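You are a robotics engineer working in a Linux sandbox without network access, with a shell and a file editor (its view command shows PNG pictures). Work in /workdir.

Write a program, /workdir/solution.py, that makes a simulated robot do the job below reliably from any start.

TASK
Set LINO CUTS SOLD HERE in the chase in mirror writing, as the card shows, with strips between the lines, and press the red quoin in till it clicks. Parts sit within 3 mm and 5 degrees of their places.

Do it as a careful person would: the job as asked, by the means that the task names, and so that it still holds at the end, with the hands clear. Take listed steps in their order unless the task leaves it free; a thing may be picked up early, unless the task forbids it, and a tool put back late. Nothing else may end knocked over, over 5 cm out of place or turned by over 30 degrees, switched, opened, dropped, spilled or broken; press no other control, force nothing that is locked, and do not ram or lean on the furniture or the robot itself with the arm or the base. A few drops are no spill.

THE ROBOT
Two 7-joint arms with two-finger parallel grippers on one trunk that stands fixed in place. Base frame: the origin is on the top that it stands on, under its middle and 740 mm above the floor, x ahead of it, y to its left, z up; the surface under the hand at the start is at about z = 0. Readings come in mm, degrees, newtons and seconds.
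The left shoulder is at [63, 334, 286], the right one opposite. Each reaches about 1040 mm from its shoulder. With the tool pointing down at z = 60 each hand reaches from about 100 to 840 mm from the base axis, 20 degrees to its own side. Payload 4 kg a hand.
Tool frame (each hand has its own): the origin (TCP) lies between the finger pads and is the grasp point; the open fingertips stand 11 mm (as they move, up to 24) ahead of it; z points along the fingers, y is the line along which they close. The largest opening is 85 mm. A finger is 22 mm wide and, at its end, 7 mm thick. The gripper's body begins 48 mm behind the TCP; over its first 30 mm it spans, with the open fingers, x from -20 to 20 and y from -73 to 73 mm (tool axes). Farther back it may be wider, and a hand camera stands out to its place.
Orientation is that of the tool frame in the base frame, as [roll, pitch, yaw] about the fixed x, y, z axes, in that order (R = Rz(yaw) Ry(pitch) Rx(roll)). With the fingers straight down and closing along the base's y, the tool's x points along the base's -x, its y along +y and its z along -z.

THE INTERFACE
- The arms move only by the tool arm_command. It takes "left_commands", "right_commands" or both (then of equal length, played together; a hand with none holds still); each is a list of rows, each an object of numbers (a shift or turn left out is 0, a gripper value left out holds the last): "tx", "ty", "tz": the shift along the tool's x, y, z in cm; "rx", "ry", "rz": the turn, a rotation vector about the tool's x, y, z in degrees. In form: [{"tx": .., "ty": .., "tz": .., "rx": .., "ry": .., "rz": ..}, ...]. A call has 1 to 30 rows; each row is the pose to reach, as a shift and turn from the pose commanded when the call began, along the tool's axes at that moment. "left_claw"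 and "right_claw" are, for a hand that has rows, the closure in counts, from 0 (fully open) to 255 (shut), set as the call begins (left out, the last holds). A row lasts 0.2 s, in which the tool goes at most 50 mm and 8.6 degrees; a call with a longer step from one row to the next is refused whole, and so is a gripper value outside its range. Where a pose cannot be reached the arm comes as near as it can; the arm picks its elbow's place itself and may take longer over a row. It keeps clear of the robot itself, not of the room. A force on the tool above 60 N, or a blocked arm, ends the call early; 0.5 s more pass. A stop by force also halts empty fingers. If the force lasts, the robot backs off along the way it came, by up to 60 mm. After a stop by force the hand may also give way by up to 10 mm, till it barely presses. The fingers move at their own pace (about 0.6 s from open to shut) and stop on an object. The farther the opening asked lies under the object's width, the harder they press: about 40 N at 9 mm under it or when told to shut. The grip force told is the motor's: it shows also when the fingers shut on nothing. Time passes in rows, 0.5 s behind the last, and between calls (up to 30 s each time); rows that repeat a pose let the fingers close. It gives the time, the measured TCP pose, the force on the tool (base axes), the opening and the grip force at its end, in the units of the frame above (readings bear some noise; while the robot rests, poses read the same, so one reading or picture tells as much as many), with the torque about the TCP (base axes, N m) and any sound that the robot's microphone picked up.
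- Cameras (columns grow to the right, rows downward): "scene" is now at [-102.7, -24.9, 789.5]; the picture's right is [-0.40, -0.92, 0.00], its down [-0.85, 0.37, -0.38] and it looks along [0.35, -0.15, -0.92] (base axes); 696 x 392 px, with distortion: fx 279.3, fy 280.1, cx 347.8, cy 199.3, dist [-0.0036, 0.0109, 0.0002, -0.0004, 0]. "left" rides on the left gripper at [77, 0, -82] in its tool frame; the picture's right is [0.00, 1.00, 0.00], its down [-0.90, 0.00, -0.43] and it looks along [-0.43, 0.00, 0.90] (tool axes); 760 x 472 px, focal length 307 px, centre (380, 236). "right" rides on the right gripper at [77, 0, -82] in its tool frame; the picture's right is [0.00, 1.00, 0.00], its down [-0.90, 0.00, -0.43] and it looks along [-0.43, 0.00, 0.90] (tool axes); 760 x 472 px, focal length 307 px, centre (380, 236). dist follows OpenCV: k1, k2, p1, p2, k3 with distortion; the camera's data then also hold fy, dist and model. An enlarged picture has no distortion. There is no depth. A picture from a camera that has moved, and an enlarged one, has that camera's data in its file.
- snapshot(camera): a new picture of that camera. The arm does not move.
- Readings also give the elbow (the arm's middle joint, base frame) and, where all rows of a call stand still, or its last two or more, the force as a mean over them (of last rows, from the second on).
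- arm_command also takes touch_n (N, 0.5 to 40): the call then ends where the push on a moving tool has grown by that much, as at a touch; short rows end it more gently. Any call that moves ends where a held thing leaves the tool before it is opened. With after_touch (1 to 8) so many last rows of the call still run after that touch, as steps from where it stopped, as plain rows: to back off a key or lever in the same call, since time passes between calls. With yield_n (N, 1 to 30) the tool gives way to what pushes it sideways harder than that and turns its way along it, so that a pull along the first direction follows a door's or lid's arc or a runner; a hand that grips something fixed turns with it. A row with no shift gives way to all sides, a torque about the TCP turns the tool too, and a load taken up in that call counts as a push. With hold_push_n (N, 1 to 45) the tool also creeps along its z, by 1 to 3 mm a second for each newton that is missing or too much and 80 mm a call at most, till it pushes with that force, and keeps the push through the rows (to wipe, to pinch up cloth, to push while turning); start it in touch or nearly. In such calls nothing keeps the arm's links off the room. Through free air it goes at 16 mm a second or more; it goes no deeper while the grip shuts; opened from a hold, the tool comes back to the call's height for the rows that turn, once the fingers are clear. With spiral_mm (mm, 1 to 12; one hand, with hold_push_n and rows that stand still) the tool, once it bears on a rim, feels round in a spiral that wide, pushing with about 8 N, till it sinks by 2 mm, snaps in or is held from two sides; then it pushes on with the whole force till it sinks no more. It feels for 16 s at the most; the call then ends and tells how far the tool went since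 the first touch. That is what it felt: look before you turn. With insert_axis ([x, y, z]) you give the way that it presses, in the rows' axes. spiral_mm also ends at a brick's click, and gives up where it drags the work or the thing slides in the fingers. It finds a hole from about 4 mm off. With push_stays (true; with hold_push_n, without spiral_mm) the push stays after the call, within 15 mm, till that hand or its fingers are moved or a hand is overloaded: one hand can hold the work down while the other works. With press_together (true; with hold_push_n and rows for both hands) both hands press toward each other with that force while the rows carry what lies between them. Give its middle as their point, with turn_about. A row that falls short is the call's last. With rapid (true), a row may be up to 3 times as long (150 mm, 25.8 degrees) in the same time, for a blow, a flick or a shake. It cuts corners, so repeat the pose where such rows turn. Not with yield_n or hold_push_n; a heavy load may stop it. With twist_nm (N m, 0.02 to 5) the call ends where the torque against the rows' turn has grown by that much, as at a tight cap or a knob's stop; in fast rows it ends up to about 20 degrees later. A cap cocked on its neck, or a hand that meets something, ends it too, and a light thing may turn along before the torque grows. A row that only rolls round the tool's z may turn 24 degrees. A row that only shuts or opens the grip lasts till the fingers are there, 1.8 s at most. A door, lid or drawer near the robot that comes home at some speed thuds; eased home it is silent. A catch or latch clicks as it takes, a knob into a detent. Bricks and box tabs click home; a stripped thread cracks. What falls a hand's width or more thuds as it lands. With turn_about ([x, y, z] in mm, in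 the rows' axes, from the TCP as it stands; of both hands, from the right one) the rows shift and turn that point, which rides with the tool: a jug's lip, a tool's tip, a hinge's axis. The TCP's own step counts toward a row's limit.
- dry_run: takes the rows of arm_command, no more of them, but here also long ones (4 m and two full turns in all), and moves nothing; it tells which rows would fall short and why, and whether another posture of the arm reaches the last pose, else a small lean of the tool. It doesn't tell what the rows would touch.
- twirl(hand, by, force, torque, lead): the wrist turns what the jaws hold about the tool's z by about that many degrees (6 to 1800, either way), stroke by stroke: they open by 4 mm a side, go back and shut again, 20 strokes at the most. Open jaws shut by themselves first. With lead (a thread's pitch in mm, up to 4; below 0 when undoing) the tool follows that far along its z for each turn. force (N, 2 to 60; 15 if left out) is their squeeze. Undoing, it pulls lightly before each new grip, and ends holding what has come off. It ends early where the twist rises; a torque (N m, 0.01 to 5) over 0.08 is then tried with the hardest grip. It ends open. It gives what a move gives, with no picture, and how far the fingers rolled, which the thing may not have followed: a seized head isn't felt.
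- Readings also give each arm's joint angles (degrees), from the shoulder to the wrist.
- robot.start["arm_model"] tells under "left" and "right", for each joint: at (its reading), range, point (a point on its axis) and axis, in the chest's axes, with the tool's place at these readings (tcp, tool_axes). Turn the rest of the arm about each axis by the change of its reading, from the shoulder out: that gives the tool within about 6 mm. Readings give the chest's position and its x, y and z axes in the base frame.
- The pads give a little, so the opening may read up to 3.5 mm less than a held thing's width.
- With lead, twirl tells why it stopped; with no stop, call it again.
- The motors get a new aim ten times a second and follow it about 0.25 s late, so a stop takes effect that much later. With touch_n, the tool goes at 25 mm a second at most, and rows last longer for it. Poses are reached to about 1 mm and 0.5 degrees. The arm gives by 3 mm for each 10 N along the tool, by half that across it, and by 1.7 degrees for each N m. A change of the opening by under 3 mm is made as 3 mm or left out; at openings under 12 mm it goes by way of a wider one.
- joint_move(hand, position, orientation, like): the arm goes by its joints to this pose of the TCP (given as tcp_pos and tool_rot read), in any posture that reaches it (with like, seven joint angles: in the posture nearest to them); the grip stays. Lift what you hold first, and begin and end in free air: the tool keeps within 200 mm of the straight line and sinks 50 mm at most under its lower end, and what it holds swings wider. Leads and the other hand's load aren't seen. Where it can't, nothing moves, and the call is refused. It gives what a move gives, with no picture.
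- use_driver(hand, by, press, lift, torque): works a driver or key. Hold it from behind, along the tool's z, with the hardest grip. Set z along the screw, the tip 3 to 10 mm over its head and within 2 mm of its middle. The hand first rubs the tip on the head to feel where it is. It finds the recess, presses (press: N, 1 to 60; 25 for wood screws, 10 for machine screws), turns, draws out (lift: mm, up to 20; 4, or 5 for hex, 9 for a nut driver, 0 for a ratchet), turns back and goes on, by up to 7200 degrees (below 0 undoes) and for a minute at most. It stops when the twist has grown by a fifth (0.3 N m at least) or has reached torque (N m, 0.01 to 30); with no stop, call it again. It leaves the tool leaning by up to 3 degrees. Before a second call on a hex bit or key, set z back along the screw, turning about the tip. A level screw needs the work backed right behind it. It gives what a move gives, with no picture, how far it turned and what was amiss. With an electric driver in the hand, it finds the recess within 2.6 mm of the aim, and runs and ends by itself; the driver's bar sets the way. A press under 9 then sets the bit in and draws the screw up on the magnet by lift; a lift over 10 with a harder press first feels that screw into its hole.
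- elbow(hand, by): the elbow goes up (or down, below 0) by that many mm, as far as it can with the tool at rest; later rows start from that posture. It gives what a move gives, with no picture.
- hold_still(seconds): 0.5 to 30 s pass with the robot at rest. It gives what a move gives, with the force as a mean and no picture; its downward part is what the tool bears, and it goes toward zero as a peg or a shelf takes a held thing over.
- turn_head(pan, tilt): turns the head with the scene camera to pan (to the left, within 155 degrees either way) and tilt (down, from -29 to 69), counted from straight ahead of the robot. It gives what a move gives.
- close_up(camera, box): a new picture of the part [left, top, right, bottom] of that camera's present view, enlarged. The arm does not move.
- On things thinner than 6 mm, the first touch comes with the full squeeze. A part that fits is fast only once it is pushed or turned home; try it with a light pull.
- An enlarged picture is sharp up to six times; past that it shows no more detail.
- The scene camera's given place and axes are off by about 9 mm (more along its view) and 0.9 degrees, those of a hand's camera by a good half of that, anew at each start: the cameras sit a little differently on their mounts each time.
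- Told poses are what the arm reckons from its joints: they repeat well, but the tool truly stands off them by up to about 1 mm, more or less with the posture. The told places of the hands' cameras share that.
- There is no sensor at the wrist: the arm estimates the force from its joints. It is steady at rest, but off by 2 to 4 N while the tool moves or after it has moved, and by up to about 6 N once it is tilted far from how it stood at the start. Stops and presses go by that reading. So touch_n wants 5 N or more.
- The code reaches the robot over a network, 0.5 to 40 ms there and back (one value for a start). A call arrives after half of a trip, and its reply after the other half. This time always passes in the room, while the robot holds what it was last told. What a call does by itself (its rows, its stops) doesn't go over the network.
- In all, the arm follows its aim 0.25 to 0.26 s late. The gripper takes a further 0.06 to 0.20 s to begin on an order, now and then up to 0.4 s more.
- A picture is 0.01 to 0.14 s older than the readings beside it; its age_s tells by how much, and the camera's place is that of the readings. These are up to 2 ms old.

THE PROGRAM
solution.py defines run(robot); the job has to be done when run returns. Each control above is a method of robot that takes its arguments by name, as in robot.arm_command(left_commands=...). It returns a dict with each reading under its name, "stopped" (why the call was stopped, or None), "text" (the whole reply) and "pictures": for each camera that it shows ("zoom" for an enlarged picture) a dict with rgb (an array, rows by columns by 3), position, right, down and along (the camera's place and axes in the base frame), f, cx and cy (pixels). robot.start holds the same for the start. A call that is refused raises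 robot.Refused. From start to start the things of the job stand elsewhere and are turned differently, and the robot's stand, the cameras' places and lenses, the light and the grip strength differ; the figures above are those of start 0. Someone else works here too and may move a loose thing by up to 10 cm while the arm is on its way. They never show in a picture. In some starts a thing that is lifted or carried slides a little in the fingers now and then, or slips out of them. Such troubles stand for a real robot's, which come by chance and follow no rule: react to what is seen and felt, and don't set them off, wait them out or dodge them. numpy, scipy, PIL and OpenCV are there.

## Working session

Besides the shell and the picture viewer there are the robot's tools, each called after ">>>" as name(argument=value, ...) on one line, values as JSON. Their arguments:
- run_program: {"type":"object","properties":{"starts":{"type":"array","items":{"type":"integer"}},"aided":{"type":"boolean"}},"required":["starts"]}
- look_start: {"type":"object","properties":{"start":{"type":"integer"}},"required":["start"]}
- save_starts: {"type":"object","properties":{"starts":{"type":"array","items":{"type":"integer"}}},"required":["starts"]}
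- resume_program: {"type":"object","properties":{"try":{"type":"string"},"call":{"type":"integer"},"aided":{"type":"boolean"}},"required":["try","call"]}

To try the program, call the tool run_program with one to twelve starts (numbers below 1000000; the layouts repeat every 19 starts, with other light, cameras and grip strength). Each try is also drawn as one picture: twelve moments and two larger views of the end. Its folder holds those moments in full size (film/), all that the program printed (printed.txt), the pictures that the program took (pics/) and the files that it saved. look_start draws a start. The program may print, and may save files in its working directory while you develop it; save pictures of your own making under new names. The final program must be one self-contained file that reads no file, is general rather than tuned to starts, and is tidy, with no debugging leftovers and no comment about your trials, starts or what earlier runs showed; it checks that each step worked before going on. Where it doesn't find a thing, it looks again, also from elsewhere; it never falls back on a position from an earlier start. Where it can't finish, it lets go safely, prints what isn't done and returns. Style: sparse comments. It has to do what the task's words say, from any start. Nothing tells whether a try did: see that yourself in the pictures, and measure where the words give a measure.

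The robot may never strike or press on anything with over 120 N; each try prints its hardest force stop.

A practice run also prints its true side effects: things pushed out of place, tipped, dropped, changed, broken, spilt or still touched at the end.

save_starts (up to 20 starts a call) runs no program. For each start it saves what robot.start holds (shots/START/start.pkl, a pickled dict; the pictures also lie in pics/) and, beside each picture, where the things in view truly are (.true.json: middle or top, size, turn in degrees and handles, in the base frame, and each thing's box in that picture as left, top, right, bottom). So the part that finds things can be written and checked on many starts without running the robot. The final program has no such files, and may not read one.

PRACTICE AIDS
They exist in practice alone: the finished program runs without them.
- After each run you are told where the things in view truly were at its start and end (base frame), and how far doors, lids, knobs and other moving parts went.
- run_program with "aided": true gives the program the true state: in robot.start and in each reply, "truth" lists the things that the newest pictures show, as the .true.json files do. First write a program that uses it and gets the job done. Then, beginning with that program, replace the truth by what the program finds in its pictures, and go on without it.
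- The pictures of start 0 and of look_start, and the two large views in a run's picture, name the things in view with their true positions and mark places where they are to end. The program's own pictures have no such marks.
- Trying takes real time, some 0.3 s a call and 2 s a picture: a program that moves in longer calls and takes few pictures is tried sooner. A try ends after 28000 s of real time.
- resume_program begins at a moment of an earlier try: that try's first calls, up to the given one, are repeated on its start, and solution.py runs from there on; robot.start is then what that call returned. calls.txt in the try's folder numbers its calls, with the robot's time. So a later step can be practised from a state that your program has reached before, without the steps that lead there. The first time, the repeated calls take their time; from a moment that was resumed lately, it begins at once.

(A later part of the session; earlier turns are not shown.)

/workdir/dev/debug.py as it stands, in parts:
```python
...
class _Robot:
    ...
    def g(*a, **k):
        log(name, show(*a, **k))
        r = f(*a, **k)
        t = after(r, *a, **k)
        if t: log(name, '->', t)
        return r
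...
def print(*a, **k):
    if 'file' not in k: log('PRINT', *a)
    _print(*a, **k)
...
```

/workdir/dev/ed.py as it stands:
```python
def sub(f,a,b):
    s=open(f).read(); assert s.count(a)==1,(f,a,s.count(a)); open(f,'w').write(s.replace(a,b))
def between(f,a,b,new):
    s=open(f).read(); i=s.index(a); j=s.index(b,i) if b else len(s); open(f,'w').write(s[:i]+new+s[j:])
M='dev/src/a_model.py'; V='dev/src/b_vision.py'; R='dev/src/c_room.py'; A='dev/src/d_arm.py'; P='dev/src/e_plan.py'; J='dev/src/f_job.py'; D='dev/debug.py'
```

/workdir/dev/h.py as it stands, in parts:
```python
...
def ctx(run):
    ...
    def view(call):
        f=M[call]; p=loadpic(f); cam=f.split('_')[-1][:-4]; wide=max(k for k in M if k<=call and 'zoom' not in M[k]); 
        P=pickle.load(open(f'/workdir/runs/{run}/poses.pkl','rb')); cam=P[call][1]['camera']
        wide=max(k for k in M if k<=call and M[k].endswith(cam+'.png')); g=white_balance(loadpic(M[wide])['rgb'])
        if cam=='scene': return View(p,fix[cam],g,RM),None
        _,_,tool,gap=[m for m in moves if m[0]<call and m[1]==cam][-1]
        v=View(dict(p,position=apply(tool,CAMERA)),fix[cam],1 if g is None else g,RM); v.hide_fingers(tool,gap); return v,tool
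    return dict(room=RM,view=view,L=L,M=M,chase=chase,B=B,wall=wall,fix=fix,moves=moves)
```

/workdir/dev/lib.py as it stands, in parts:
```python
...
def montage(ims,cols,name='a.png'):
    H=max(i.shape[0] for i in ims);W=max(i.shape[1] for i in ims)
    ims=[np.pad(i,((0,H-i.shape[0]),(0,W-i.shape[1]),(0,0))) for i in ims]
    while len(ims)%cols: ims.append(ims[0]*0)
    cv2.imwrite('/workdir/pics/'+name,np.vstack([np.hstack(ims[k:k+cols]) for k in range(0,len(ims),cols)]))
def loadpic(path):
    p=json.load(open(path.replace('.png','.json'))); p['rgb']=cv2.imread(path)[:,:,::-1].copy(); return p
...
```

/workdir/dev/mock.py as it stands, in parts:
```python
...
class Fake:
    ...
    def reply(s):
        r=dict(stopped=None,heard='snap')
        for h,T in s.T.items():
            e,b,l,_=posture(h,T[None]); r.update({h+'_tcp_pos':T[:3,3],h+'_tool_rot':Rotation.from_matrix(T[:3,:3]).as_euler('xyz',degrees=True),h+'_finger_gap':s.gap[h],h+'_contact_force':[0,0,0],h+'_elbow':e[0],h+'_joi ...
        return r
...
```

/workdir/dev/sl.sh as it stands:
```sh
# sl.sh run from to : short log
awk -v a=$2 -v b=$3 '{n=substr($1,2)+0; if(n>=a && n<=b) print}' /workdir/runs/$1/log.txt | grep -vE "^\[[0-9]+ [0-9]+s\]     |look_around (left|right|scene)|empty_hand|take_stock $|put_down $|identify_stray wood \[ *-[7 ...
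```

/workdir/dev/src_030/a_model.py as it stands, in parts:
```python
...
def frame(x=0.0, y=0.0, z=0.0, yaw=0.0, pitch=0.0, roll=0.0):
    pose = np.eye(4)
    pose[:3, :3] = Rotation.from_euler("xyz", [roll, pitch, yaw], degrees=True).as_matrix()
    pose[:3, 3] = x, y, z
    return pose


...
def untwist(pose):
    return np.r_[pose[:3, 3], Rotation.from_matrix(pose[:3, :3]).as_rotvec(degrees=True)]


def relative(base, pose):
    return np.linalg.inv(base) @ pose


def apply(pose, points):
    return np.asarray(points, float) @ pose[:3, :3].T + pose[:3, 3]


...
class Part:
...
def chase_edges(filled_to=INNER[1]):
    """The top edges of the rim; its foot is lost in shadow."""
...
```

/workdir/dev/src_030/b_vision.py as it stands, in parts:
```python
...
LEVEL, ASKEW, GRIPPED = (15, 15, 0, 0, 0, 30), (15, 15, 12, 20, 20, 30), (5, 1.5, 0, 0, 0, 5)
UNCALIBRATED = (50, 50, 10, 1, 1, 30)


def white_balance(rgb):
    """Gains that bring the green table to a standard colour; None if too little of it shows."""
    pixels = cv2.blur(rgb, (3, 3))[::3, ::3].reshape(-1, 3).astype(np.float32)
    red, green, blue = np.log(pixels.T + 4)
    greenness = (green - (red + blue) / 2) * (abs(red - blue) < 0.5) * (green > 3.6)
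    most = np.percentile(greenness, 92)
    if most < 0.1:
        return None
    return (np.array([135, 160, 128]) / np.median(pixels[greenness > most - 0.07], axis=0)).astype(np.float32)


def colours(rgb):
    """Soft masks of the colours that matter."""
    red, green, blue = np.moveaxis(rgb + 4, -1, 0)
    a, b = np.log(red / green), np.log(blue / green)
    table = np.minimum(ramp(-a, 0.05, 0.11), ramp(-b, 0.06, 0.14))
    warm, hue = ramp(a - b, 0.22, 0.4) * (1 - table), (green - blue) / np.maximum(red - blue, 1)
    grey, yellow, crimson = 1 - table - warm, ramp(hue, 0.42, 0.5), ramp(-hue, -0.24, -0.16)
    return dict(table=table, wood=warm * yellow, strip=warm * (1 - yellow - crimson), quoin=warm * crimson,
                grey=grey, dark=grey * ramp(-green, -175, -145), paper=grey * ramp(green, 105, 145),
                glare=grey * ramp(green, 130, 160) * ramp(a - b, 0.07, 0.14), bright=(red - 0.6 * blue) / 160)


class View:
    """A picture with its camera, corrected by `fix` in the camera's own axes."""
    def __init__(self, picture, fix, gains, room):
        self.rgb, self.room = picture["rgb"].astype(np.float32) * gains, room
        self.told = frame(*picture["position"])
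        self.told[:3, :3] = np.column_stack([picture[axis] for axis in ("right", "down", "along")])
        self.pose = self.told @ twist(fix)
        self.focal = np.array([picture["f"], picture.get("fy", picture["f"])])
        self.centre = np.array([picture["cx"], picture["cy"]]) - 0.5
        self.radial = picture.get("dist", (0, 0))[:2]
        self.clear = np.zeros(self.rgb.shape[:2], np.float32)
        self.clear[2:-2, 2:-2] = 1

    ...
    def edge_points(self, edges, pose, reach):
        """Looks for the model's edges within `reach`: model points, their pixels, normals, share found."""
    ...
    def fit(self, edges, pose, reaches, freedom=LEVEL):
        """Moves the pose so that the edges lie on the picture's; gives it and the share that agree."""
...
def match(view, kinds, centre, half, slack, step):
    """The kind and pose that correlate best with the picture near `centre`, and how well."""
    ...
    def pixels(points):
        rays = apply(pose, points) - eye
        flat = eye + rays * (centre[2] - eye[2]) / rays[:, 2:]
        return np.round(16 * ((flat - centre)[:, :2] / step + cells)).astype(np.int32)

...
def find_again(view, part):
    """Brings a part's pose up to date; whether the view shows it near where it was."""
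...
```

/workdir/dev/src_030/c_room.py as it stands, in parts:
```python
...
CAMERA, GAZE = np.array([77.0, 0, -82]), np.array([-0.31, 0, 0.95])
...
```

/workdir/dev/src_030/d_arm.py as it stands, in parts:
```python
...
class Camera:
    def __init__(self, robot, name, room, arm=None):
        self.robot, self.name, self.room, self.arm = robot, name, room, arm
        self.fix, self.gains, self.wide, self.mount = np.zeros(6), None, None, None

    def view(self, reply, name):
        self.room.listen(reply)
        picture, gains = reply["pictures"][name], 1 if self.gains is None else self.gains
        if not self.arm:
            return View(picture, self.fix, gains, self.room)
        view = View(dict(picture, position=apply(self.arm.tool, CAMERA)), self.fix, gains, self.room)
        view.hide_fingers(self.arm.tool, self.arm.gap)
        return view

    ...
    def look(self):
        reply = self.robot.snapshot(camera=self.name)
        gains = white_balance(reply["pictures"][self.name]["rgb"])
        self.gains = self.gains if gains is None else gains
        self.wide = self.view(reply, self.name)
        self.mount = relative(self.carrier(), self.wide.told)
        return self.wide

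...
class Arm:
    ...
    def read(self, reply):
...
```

```bash
cd /workdir; bash dev/sl.sh 030_start145 0 1500 150 | grep -v "SET \|HELD\|^[0-9]* place\|approach -> True" | awk '{k=$2" "$3; c[k]++; if (c[k]<=6) print}' | head -120
```

```text
0 get_bearings 
21 calibrate_hand right
37 calibrate_hand -> [-0.21 -5.81 1.89 -0.28 -0.14 0.08] [500.6 2.6 0. 0. ] True
44 find_card 
44 get_bearings -> scene [ 0.47 -3.33 0.54 0.92 0.34 0.08] boards {'sheet': array([464., 189., 0., -2.]), 'card': array([837. , 191. , 0. , -0.5])} wa
44 search ['L', 'I', 'N', 'O', 'strip', 'C', 'U', 'T', 'S', 'D', 'H', 'E', 'R', 'quoin']
52 identify_stray quoin [521. -81.5 12. ]
52 look_around -> 20 unclear [[521.0, -82.0]]
52 approach right L [292.9 -13.7 0. 163.9] tool [294. -14. 37. 164. -0. 0.] open 54
58 look_around -> 20 unclear []
58 approach -> False [292.9 -13.7 0. 163.9] slant 0.0
58 approach right L [290.5 -14.8 0. 164.8] tool [292. -15. 37. -15. -0. -0.] open 54
65 look_around -> 20 unclear []
65 approach -> False [290.5 -14.8 0. 164.8] slant 0.0
65 approach right L [292. -15.8 0. 164.9] tool [293. -16. 37. 165. 0. 0.] open 54
84 fetch I
90 approach right I [669.1 119.7 0. 84.9] tool [661. 120. 32. 175. -2. -20.] open 40
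110 put_down -> [375. -25. 0. 30.] slant 0
110 approach right I [375. -25. 0. 30.] tool [ 370. -28. 37. -150. 0. 0.] open 54
127 approach right N [ 432.6 -225.4 -0. 86.3] tool [ 433. -225. 37. 86. 0. 0.] open 54
131 identify_stray wood [ 428. -237.5 12. ]
131 identify_stray -> N [ 432. -225.5 0. 88. ] slant 0.0
131 look_around -> 18 unclear []
131 approach -> False [ 432.6 -225.4 -0. 86.3] slant 0.0
131 survey N [ 432. -225.5 10. ] slant 0
144 survey -> N [ 431.99 -225.67 11.75] slant 0 z [0. 0. 1.]
144 fetch N
161 put_down -> [375. -25. 0. 0.] slant 0
167 identify_stray wood [368. -21.5 12. ]
167 identify_stray -> N [377. -25.5 0. 2. ] slant 0.0
167 look_around -> 18 unclear []
167 approach -> False [375. -25. 0. 0.] slant 0.0
167 survey N [377. -25.5 10. ] slant 0
179 survey -> N [375.83 -24.5 10. ] slant 0 z [0. 0. 1.]
183 identify_stray wood [248. -30.5 12. ]
183 identify_stray wood [212. -6.5 12. ]
183 look_around -> 18 unclear [[248.0, -30.0], [212.0, -6.0]]
183 approach -> False [375.8 -24.5 0. 0. ] slant 0.0
189 approach -> False [375. -24.4 0. 0.3] slant 0.0
261 search ['C']
266 identify_stray strip [740. 47.5 12. ]
287 identify_stray wood [182. -75.5 12. ]
287 identify_stray -> C [182. -88.5 0. -88. ] slant 0.0
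287 survey C [182. -88.5 10. ] slant 0
301 survey -> C [182. -87.78 10. ] slant 0 z [0. 0. 1.]
306 identify_stray wood [182. -96.5 12. ]
306 identify_stray -> C [182. -87.5 0. -92. ] slant 0.0
306 survey C [182. -87.5 10. ] slant 0
315 survey -> C [182.16 -88.21 10. ] slant 0 z [0. 0. 1.]
331 identify_stray -> C [181. -88.5 0. -94. ] slant 0.0
331 survey C [181. -88.5 10. ] slant 0
341 survey -> C [182.02 -87.78 11. ] slant 0 z [0. 0. 1.]
341 fetch C
361 put_down -> [375. 0. 0. 120.] slant 0
373 identify_stray -> C [375. 0.5 0. 122. ] slant 0.0
373 survey C [375. 0.5 10. ] slant 0
386 survey -> C [375.91 0.65 10. ] slant 0 z [0. 0. 1.]
397 survey C [375. 0.5 10. ] slant 0
411 fetch C
428 put_down -> [ 375. -75. 0. -120.] slant 0
432 survey C [375. -74.5 10. ] slant 0
465 fetch C
483 put_down -> [375. 0. 0. 0.] slant 0
505 survey U [244. 55.5 10. ] slant 0
535 survey U [246. 56.5 10. ] slant 0
549 survey U [245. 55.5 10. ] slant 0
577 survey U [246. 57.5 10. ] slant 0
593 survey U [245. 55.5 10. ] slant 0
608 survey U [246. 56.5 10. ] slant 0
664 fetch U
682 put_down -> [375. 0. 0. 0.] slant 0
814 fetch O
868 fetch L
923 survey L [375. 1.5 10. ] slant 0
935 fetch L
971 survey L [376. -0.5 10. ] slant 0
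1005 survey L [376. 0.5 10. ] slant 0
1017 fetch L
1047 search ['L']
1100 survey D [600. -42.5 10. ] slant 0
1110 fetch D
1184 survey H [363. 101.5 10. ] slant 0
1199 survey H [363. 100.5 10. ] slant 0
1211 fetch H
1236 survey H [374. 1.5 10. ] slant 0
1280 fetch E
1328 fetch E
1361 fetch quoin
1428 PRINT Trying again: the chase is not where it was.
1435 PRINT Trying again: the chase is not where it was.
1443 take_stock -> done 20
1450 PRINT Done: the lines are set and the quoin has clicked in.
```

```bash
cd /workdir; cat > dev/t61.py <<'E'
exec(open('/workdir/dev/h.py').read())
c=ctx('030_start145'); M=c['M']; print([k for k in M if 50<k<190])
ims=[]
for k in (54,60,128,162):
    k=min(j for j in M if j>=k); print(k,M[k])
    v,t=c['view'](k); ims.append(np.clip(v.rgb,0,255).astype(np.uint8)[...,::-1]); print(white_balance(loadpic(M[k])['rgb']))
montage(ims,2)
E
python3 dev/t61.py; sed -n '/^\[52 /,/^\[66 /p' runs/030_start145/log.txt | cut -c1-150
```

```text
[51, 52, 56, 57, 58, 63, 64, 65, 69, 73, 78, 79, 84, 90, 93, 113, 117, 121, 122, 127, 129, 130, 131, 134, 136, 140, 144, 148, 152, 165, 166, 167, 170, 172, 176, 179, 181, 182, 183, 187, 188, 189]
56 /workdir/runs/030_start145/pics/068_right.png
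[0.66 0.69 0.72]
63 /workdir/runs/030_start145/pics/077_right.png
[0.68 0.72 0.75]
129 /workdir/runs/030_start145/pics/156_right.png
[0.67 0.7  0.74]
165 /workdir/runs/030_start145/pics/196_right.png
[0.67 0.7  0.72]
[52 95s] identify_stray quoin [521.  -81.5  12. ]
[52 95s] look_around -> 20 N(433,-225,86) R(549,-152,10) S(456,-146,167) O(615,-127,6) O(872,-109,107) T(730,-85,14) C(183,-86,-91) D(601,-43,-100) L(
[52 96s] approach right L [292.9 -13.7   0.  163.9] tool [294. -14.  37. 164.  -0.   0.] open 54
[53 97s]     r 15 {'right_claw': 94} [443.7, -388.9, 223.2] [179.8, -0.2, -87.6] F [3.3, -1.0, 1.3] gap 54.4 q [-14  16  -6 104   2  60 -81] 
[54 99s]     r 14 {'right_claw': 94} [293.8, -13.7, 78.3] [180.0, -0.2, -16.0] F [2.8, -0.3, 0.8] gap 54.4 q [ 36  33 -24 114  22  37 -91] 
[55 99s]     elbow [ 41  32 -17 114  16  35 -85] [294.0, -14.0, 78.5] 
[56 100s] look_around right
[58 103s] look_around -> 20 N(433,-225,86) R(549,-152,10) S(456,-146,167) O(615,-127,6) O(872,-109,107) T(730,-85,14) C(183,-86,-91) D(601,-43,-100) S
[58 103s] approach -> False [292.9 -13.7   0.  163.9] slant 0.0
[58 103s] approach right L [290.5 -14.8   0.  164.8] tool [292. -15.  37. -15.  -0.  -0.] open 54
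[59 104s]     r 14 {'right_claw': 94} [292.5, -15.4, 79.0] [180.0, 0.0, 82.0] F [0.9, 0.5, -2.2] gap 54.4 q [ 24  38 -42 114  38  42  -8] 
[60 105s]     elbow [ 41  32 -17 115  15  35  14] [292.6, -15.3, 79.0] 
[61 106s]     r 13 {'right_claw': 94} [292.2, -15.6, 78.9] [-179.9, -0.1, 164.9] F [1.0, -0.8, -1.6] gap 54.4 q [ 26  38 -40 114  36  42  77] 
[62 107s]     elbow [ 52  31  -2 115   2  34 110] [291.5, -15.3, 78.6] 
[63 109s] look_around right
[65 111s] look_around -> 20 N(433,-225,86) R(549,-152,10) S(456,-146,167) O(615,-127,6) O(872,-109,107) T(730,-85,14) C(183,-86,-91) D(601,-43,-100) S
[65 111s] approach -> False [290.5 -14.8   0.  164.8] slant 0.0
[65 111s] approach right L [292.  -15.8   0.  164.9] tool [293. -16.  37. 165.   0.   0.] open 54
[66 113s]     r 13 {'right_claw': 94} [292.8, -15.6, 78.9] [-179.8, 0.1, 71.2] F [3.7, -0.1, 1.1] gap 54.4 q [ 71  32  25 116 -22  37  40] 
```

View /workdir/pics/a.png

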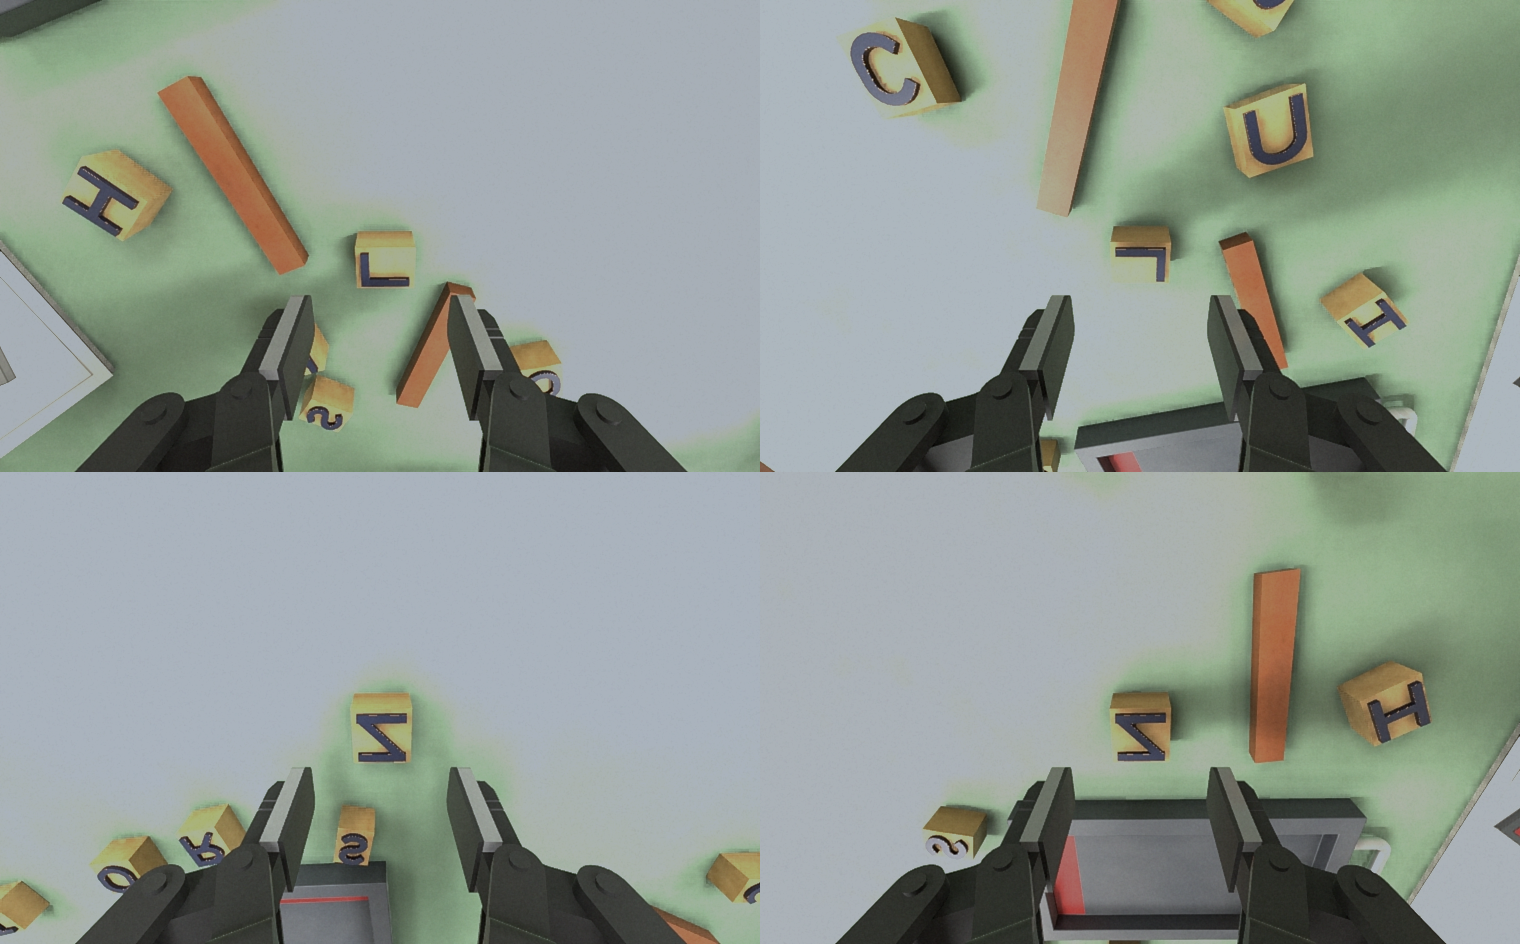

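```bash
cd /workdir; cat > dev/t62.py <<'E'
exec(open('/workdir/dev/lib.py').read())
from PIL import Image
out=[]
for run in sorted(glob.glob('/workdir/runs/02[789]_*')+glob.glob('/workdir/runs/030_*')):
    for cam in ('scene','left','right'):
        fs=sorted(glob.glob(run+f'/pics/*_{cam}.png')); fs=fs[3::max(1,len(fs)//6)]
        if len(fs)<2: continue
        b=[];g=[]
        for f in fs:
            rgb=np.array(Image.open(f).convert('RGB')); b.append((cv2.blur(rgb,(3,3)).max(2)>=248).mean()); w=white_balance(rgb); g.append(np.nan if w is None else 160/w[1])
        out.append((np.median(b),np.nanmedian(g),run.split('/')[-1],cam))
out.sort(reverse=True)
for o in out[:12]: print(round(o[0],2),round(o[1]),*o[2:])
print('darkest',[(round(o[1]),*o[2:]) for o in sorted(out,key=lambda o:o[1])[:5]], len(out))
out=[]
for d in sorted(glob.glob('/workdir/shots/*/pics')):
    for cam in ('scene','left','right'):
        rgb=np.array(Image.open(d+f'/000_{cam}.png').convert('RGB')); w=white_balance(rgb)
        out.append((np.nan_to_num(0 if w is None else 160/w[1]),(cv2.blur(rgb,(3,3)).max(2)>=248).mean(),d.split('/')[-2],cam))
out.sort(reverse=True)
print([(round(o[0]),round(o[1],2),*o[2:]) for o in out[:14]],len(out))
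print([(round(o[0]),round(o[1],2),*o[2:]) for o in out if o[3]=='scene'][:8])
E
python3 dev/t62.py; head -c 600 runs/030_start145/pics/068_right.json
```

```text
0.58 239 030_start145 right
0.17 228 027_start17 right
0.09 216 028_start100 right
0.08 169 027_start6 scene
0.08 165 029_start113 scene
0.07 190 027_start1 left
0.05 198 030_start132 left
0.05 198 028_start108 left
0.05 166 030_start132 scene
0.05 171 028_start101 right
0.03 181 029_start118 right
0.03 190 029_start114 left
darkest [(121, '028_start101', 'scene'), (122, '030_start136', 'left'), (122, '030_start138', 'scene'), (125, '030_start145', 'scene'), (126, '030_start141', 'right')] 130
[(225, np.float64(0.24), '17', 'right'), (217, np.float64(0.08), '5047', 'right'), (195, np.float64(0.08), '11', 'right'), (193, np.float64(0.01), '5014', 'right'), (192, np.float64(0.06), '5048', 'right'), (191, np.float64(0.04), '5072', 'right'), (191, np.float64(0.0), '5094', 'right'), (190, np.float64(0.05), '5062', 'right'), (189, np.float64(0.07), '5024', 'right'), (187, np.float64(0.1), '5002', 'right'), (184, np.float64(0.11), '5069', 'right'), (183, np.float64(0.12), '5046', 'right'), (183, np.float64(0.01), '5005', 'right'), (182, np.float64(0.07), '5047', 'left')] 357
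[(181, np.float64(0.11), '5003', 'scene'), (173, np.float64(0.02), '5097', 'scene'), (172, np.float64(0.09), '6', 'scene'), (172, np.float64(0.06), '5074', 'scene'), (172, np.float64(0.01), '5035', 'scene'), (171, np.float64(0.07), '5049', 'scene'), (171, np.float64(0.06), '5045', 'scene'), (170, np.float64(0.01), '5068', 'scene')]
{"position": [368.0, -34.2, 160.3], "right": [-0.2782, -0.9605, -0.0022], "down": [-0.8691, 0.2507, 0.4264], "along": [-0.409, 0.1206, -0.9045], "f": 306.8, "cx": 380.0, "cy": 236.0, "age_s": 0.041}
```

```bash
cd /workdir; cat > dev/t63.py <<'E'
exec(open('/workdir/dev/h.py').read())
for run in sys.argv[1:]:
    c=ctx(run); L=c['L']; M=c['M']; room=c['room']; ok=n=0; bad=[]
    P=pickle.load(open(f'/workdir/runs/{run}/poses.pkl','rb'))
    for i,l in enumerate(L):
        if m:=re.match(r'\[(\d+) \d+s\] approach (left|right) (\w+) \[(.*?)\]',l):
            k=min([j for j in M if j>int(m[1]) and P[j][0]=='snapshot' and P[j][1]['camera']==m[2]],default=None)
            x=np.array(m[4].split(),float)
            if k is None or x[2]>1: continue
            v,t=c['view'](k); part=Part(m[3],frame(*x)); room.loose=[part]
            r=find_again(v,part); n+=1; ok+=r
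            if not r: bad.append((k,m[3]))
    print(run,ok,n,bad)
    for l in L:
        if m:=re.match(r'\[(\d+) \d+s\] PRINT Trying again: the chase is not',l):
            k=max(j for j in M if j<=int(m[1])); v,t=c['view'](k); edges=chase_edges(-94)
            rough,_=v.fit(edges,c['chase'],(6,3)); ch,share=v.fit(edges,rough,(2,1.2),(5,5,.3,.3,.3,3)); ends,_,_,vis=v.edge_points(edges[edges[:,3]!=0],ch,1.2)
            print('  chase',k,round(share,2),len(ends),vis.sum(),untwist(relative(c['chase'],ch)))
E
python3 dev/t63.py 030_start145 027_start17 028_start100
python3 - <<'E'
exec(open('dev/ed.py').read())
sub(V,'''def colours(rgb):''','''def balanced(picture, gains):
    """The picture in standard colours; where the table is so bright that it burns to white, it is made green again."""
    rgb = picture["rgb"].astype(np.float32) * gains
    if gains[1] > 0.8:
        return rgb
    _, green, blue = cv2.split(cv2.blur(rgb, (2, 2)))
    patch = np.ones((int(picture["f"] / 16) * 2 + 1,) * 2, np.uint8)
    burnt = cv2.morphologyEx(np.float32((green > 238 * gains[1]) & (blue > 135)), cv2.MORPH_OPEN, patch)
    return rgb + cv2.GaussianBlur(burnt, (0, 0), 0.8)[..., None] * (GREEN * 250 * gains[1] / GREEN[1] - rgb)


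def colours(rgb):''')
sub(V,'''    return (np.array([135, 160, 128]) / np.median(pixels[greenness > most - 0.07], axis=0)).astype(np.float32)''','''    return GREEN / np.median(pixels[greenness > most - 0.07], axis=0)''')
sub(V,'''UNCALIBRATED = (50, 50, 10, 1, 1, 30)
''','''UNCALIBRATED = (50, 50, 10, 1, 1, 30)
GREEN = np.float32([135, 160, 128])
''')
sub(V,'''picture["rgb"].astype(np.float32) * gains, room''','''balanced(picture, gains), room''')
sub(V,'''cv2.blur(rgb, (2, 2))''','''cv2.blur(rgb, (3, 3))''')
sub(A,'''        self.fix, self.gains, self.wide, self.mount = np.zeros(6), None, None, None''','''        self.fix, self.gains, self.wide, self.mount = np.zeros(6), np.ones(3, np.float32), None, None''')
sub(A,'''        picture, gains = reply["pictures"][name], 1 if self.gains is None else self.gains
        if not self.arm:
            return View(picture, self.fix, gains, self.room)
        view = View(dict(picture, position=apply(self.arm.tool, CAMERA)), self.fix, gains, self.room)''','''        picture = reply["pictures"][name]
        if not self.arm:
            return View(picture, self.fix, self.gains, self.room)
        view = View(dict(picture, position=apply(self.arm.tool, CAMERA)), self.fix, self.gains, self.room)''')
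E
sed -i 's/1 if g is None else g/np.ones(3,np.float32) if g is None else g/' dev/h.py
echo after; python3 dev/t63.py 030_start145 027_start17 028_start100; python3 dev/t61.py >/dev/null
```

```text
030_start145 31 107 [(56, 'L'), (63, 'L'), (129, 'N'), (165, 'N'), (181, 'N'), (187, 'N'), (223, 'strip'), (248, 'C'), (255, 'C'), (260, 'C'), (269, 'C'), (275, 'C'), (280, 'C'), (285, 'C'), (304, 'C'), (317, 'C'), (323, 'C'), (329, 'C'), (364, 'C'), (370, 'C'), (388, 'C'), (394, 'C'), (430, 'C'), (446, 'C'), (452, 'C'), (503, 'U'), (519, 'U'), (526, 'U'), (533, 'U'), (547, 'U'), (563, 'U'), (569, 'U'), (575, 'U'), (591, 'U'), (606, 'U'), (621, 'U'), (637, 'U'), (643, 'U'), (649, 'U'), (687, 'U'), (708, 'T'), (729, 'S'), (735, 'S'), (782, 'S'), (788, 'S'), (794, 'S'), (800, 'S'), (921, 'L'), (945, 'L'), (951, 'L'), (957, 'L'), (963, 'L'), (969, 'L'), (985, 'L'), (991, 'L'), (997, 'L'), (1003, 'L'), (1024, 'L'), (1028, 'L'), (1040, 'L'), (1046, 'L'), (1055, 'L'), (1062, 'L'), (1068, 'L'), (1074, 'L'), (1081, 'L'), (1098, 'D'), (1164, 'H'), (1170, 'H'), (1176, 'H'), (1182, 'H'), (1197, 'H'), (1230, 'H'), (1234, 'H'), (1253, 'H'), (1259, 'H')]
  chase 1428 0.78 20 49 [-0.03  0.35 -0.55  0.17 -0.05  0.04]
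  chase 1435 0.81 28 64 [ 0.28  0.63 -0.33  0.11 -0.01  0.03]
after
030_start145 31 107 [(56, 'L'), (63, 'L'), (113, 'I'), (129, 'N'), (165, 'N'), (181, 'N'), (187, 'N'), (223, 'strip'), (248, 'C'), (255, 'C'), (260, 'C'), (269, 'C'), (275, 'C'), (280, 'C'), (285, 'C'), (304, 'C'), (317, 'C'), (323, 'C'), (329, 'C'), (364, 'C'), (370, 'C'), (388, 'C'), (394, 'C'), (430, 'C'), (446, 'C'), (452, 'C'), (487, 'C'), (503, 'U'), (519, 'U'), (526, 'U'), (533, 'U'), (547, 'U'), (563, 'U'), (569, 'U'), (575, 'U'), (591, 'U'), (606, 'U'), (621, 'U'), (637, 'U'), (643, 'U'), (649, 'U'), (708, 'T'), (712, 'T'), (729, 'S'), (735, 'S'), (782, 'S'), (788, 'S'), (794, 'S'), (800, 'S'), (921, 'L'), (945, 'L'), (951, 'L'), (957, 'L'), (963, 'L'), (969, 'L'), (985, 'L'), (991, 'L'), (997, 'L'), (1003, 'L'), (1024, 'L'), (1028, 'L'), (1034, 'L'), (1040, 'L'), (1046, 'L'), (1055, 'L'), (1062, 'L'), (1068, 'L'), (1074, 'L'), (1098, 'D'), (1164, 'H'), (1170, 'H'), (1176, 'H'), (1182, 'H'), (1197, 'H'), (1234, 'H'), (1253, 'H')]
  chase 1428 0.83 23 49 [-0.01  0.32 -0.23  0.02 -0.07  0.03]
  chase 1435 0.81 22 64 [ 0.28  0.56 -0.09 -0.08 -0.04  0.03]Traceback (most recent call last):
  File "/workdir/dev/t63.py", line 10, in <module>
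    v,t=c['view'](k); part=Part(m[3],frame(*x)); room.loose=[part]
        ~~~~~~~~~^^^
  File "<string>", line 19, in view
KeyError: 'left'
Traceback (most recent call last):
  File "/workdir/dev/t63.py", line 10, in <module>
    v,t=c['view'](k); part=Part(m[3],frame(*x)); room.loose=[part]
        ~~~~~~~~~^^^
  File "<string>", line 19, in view
KeyError: 'left'
```

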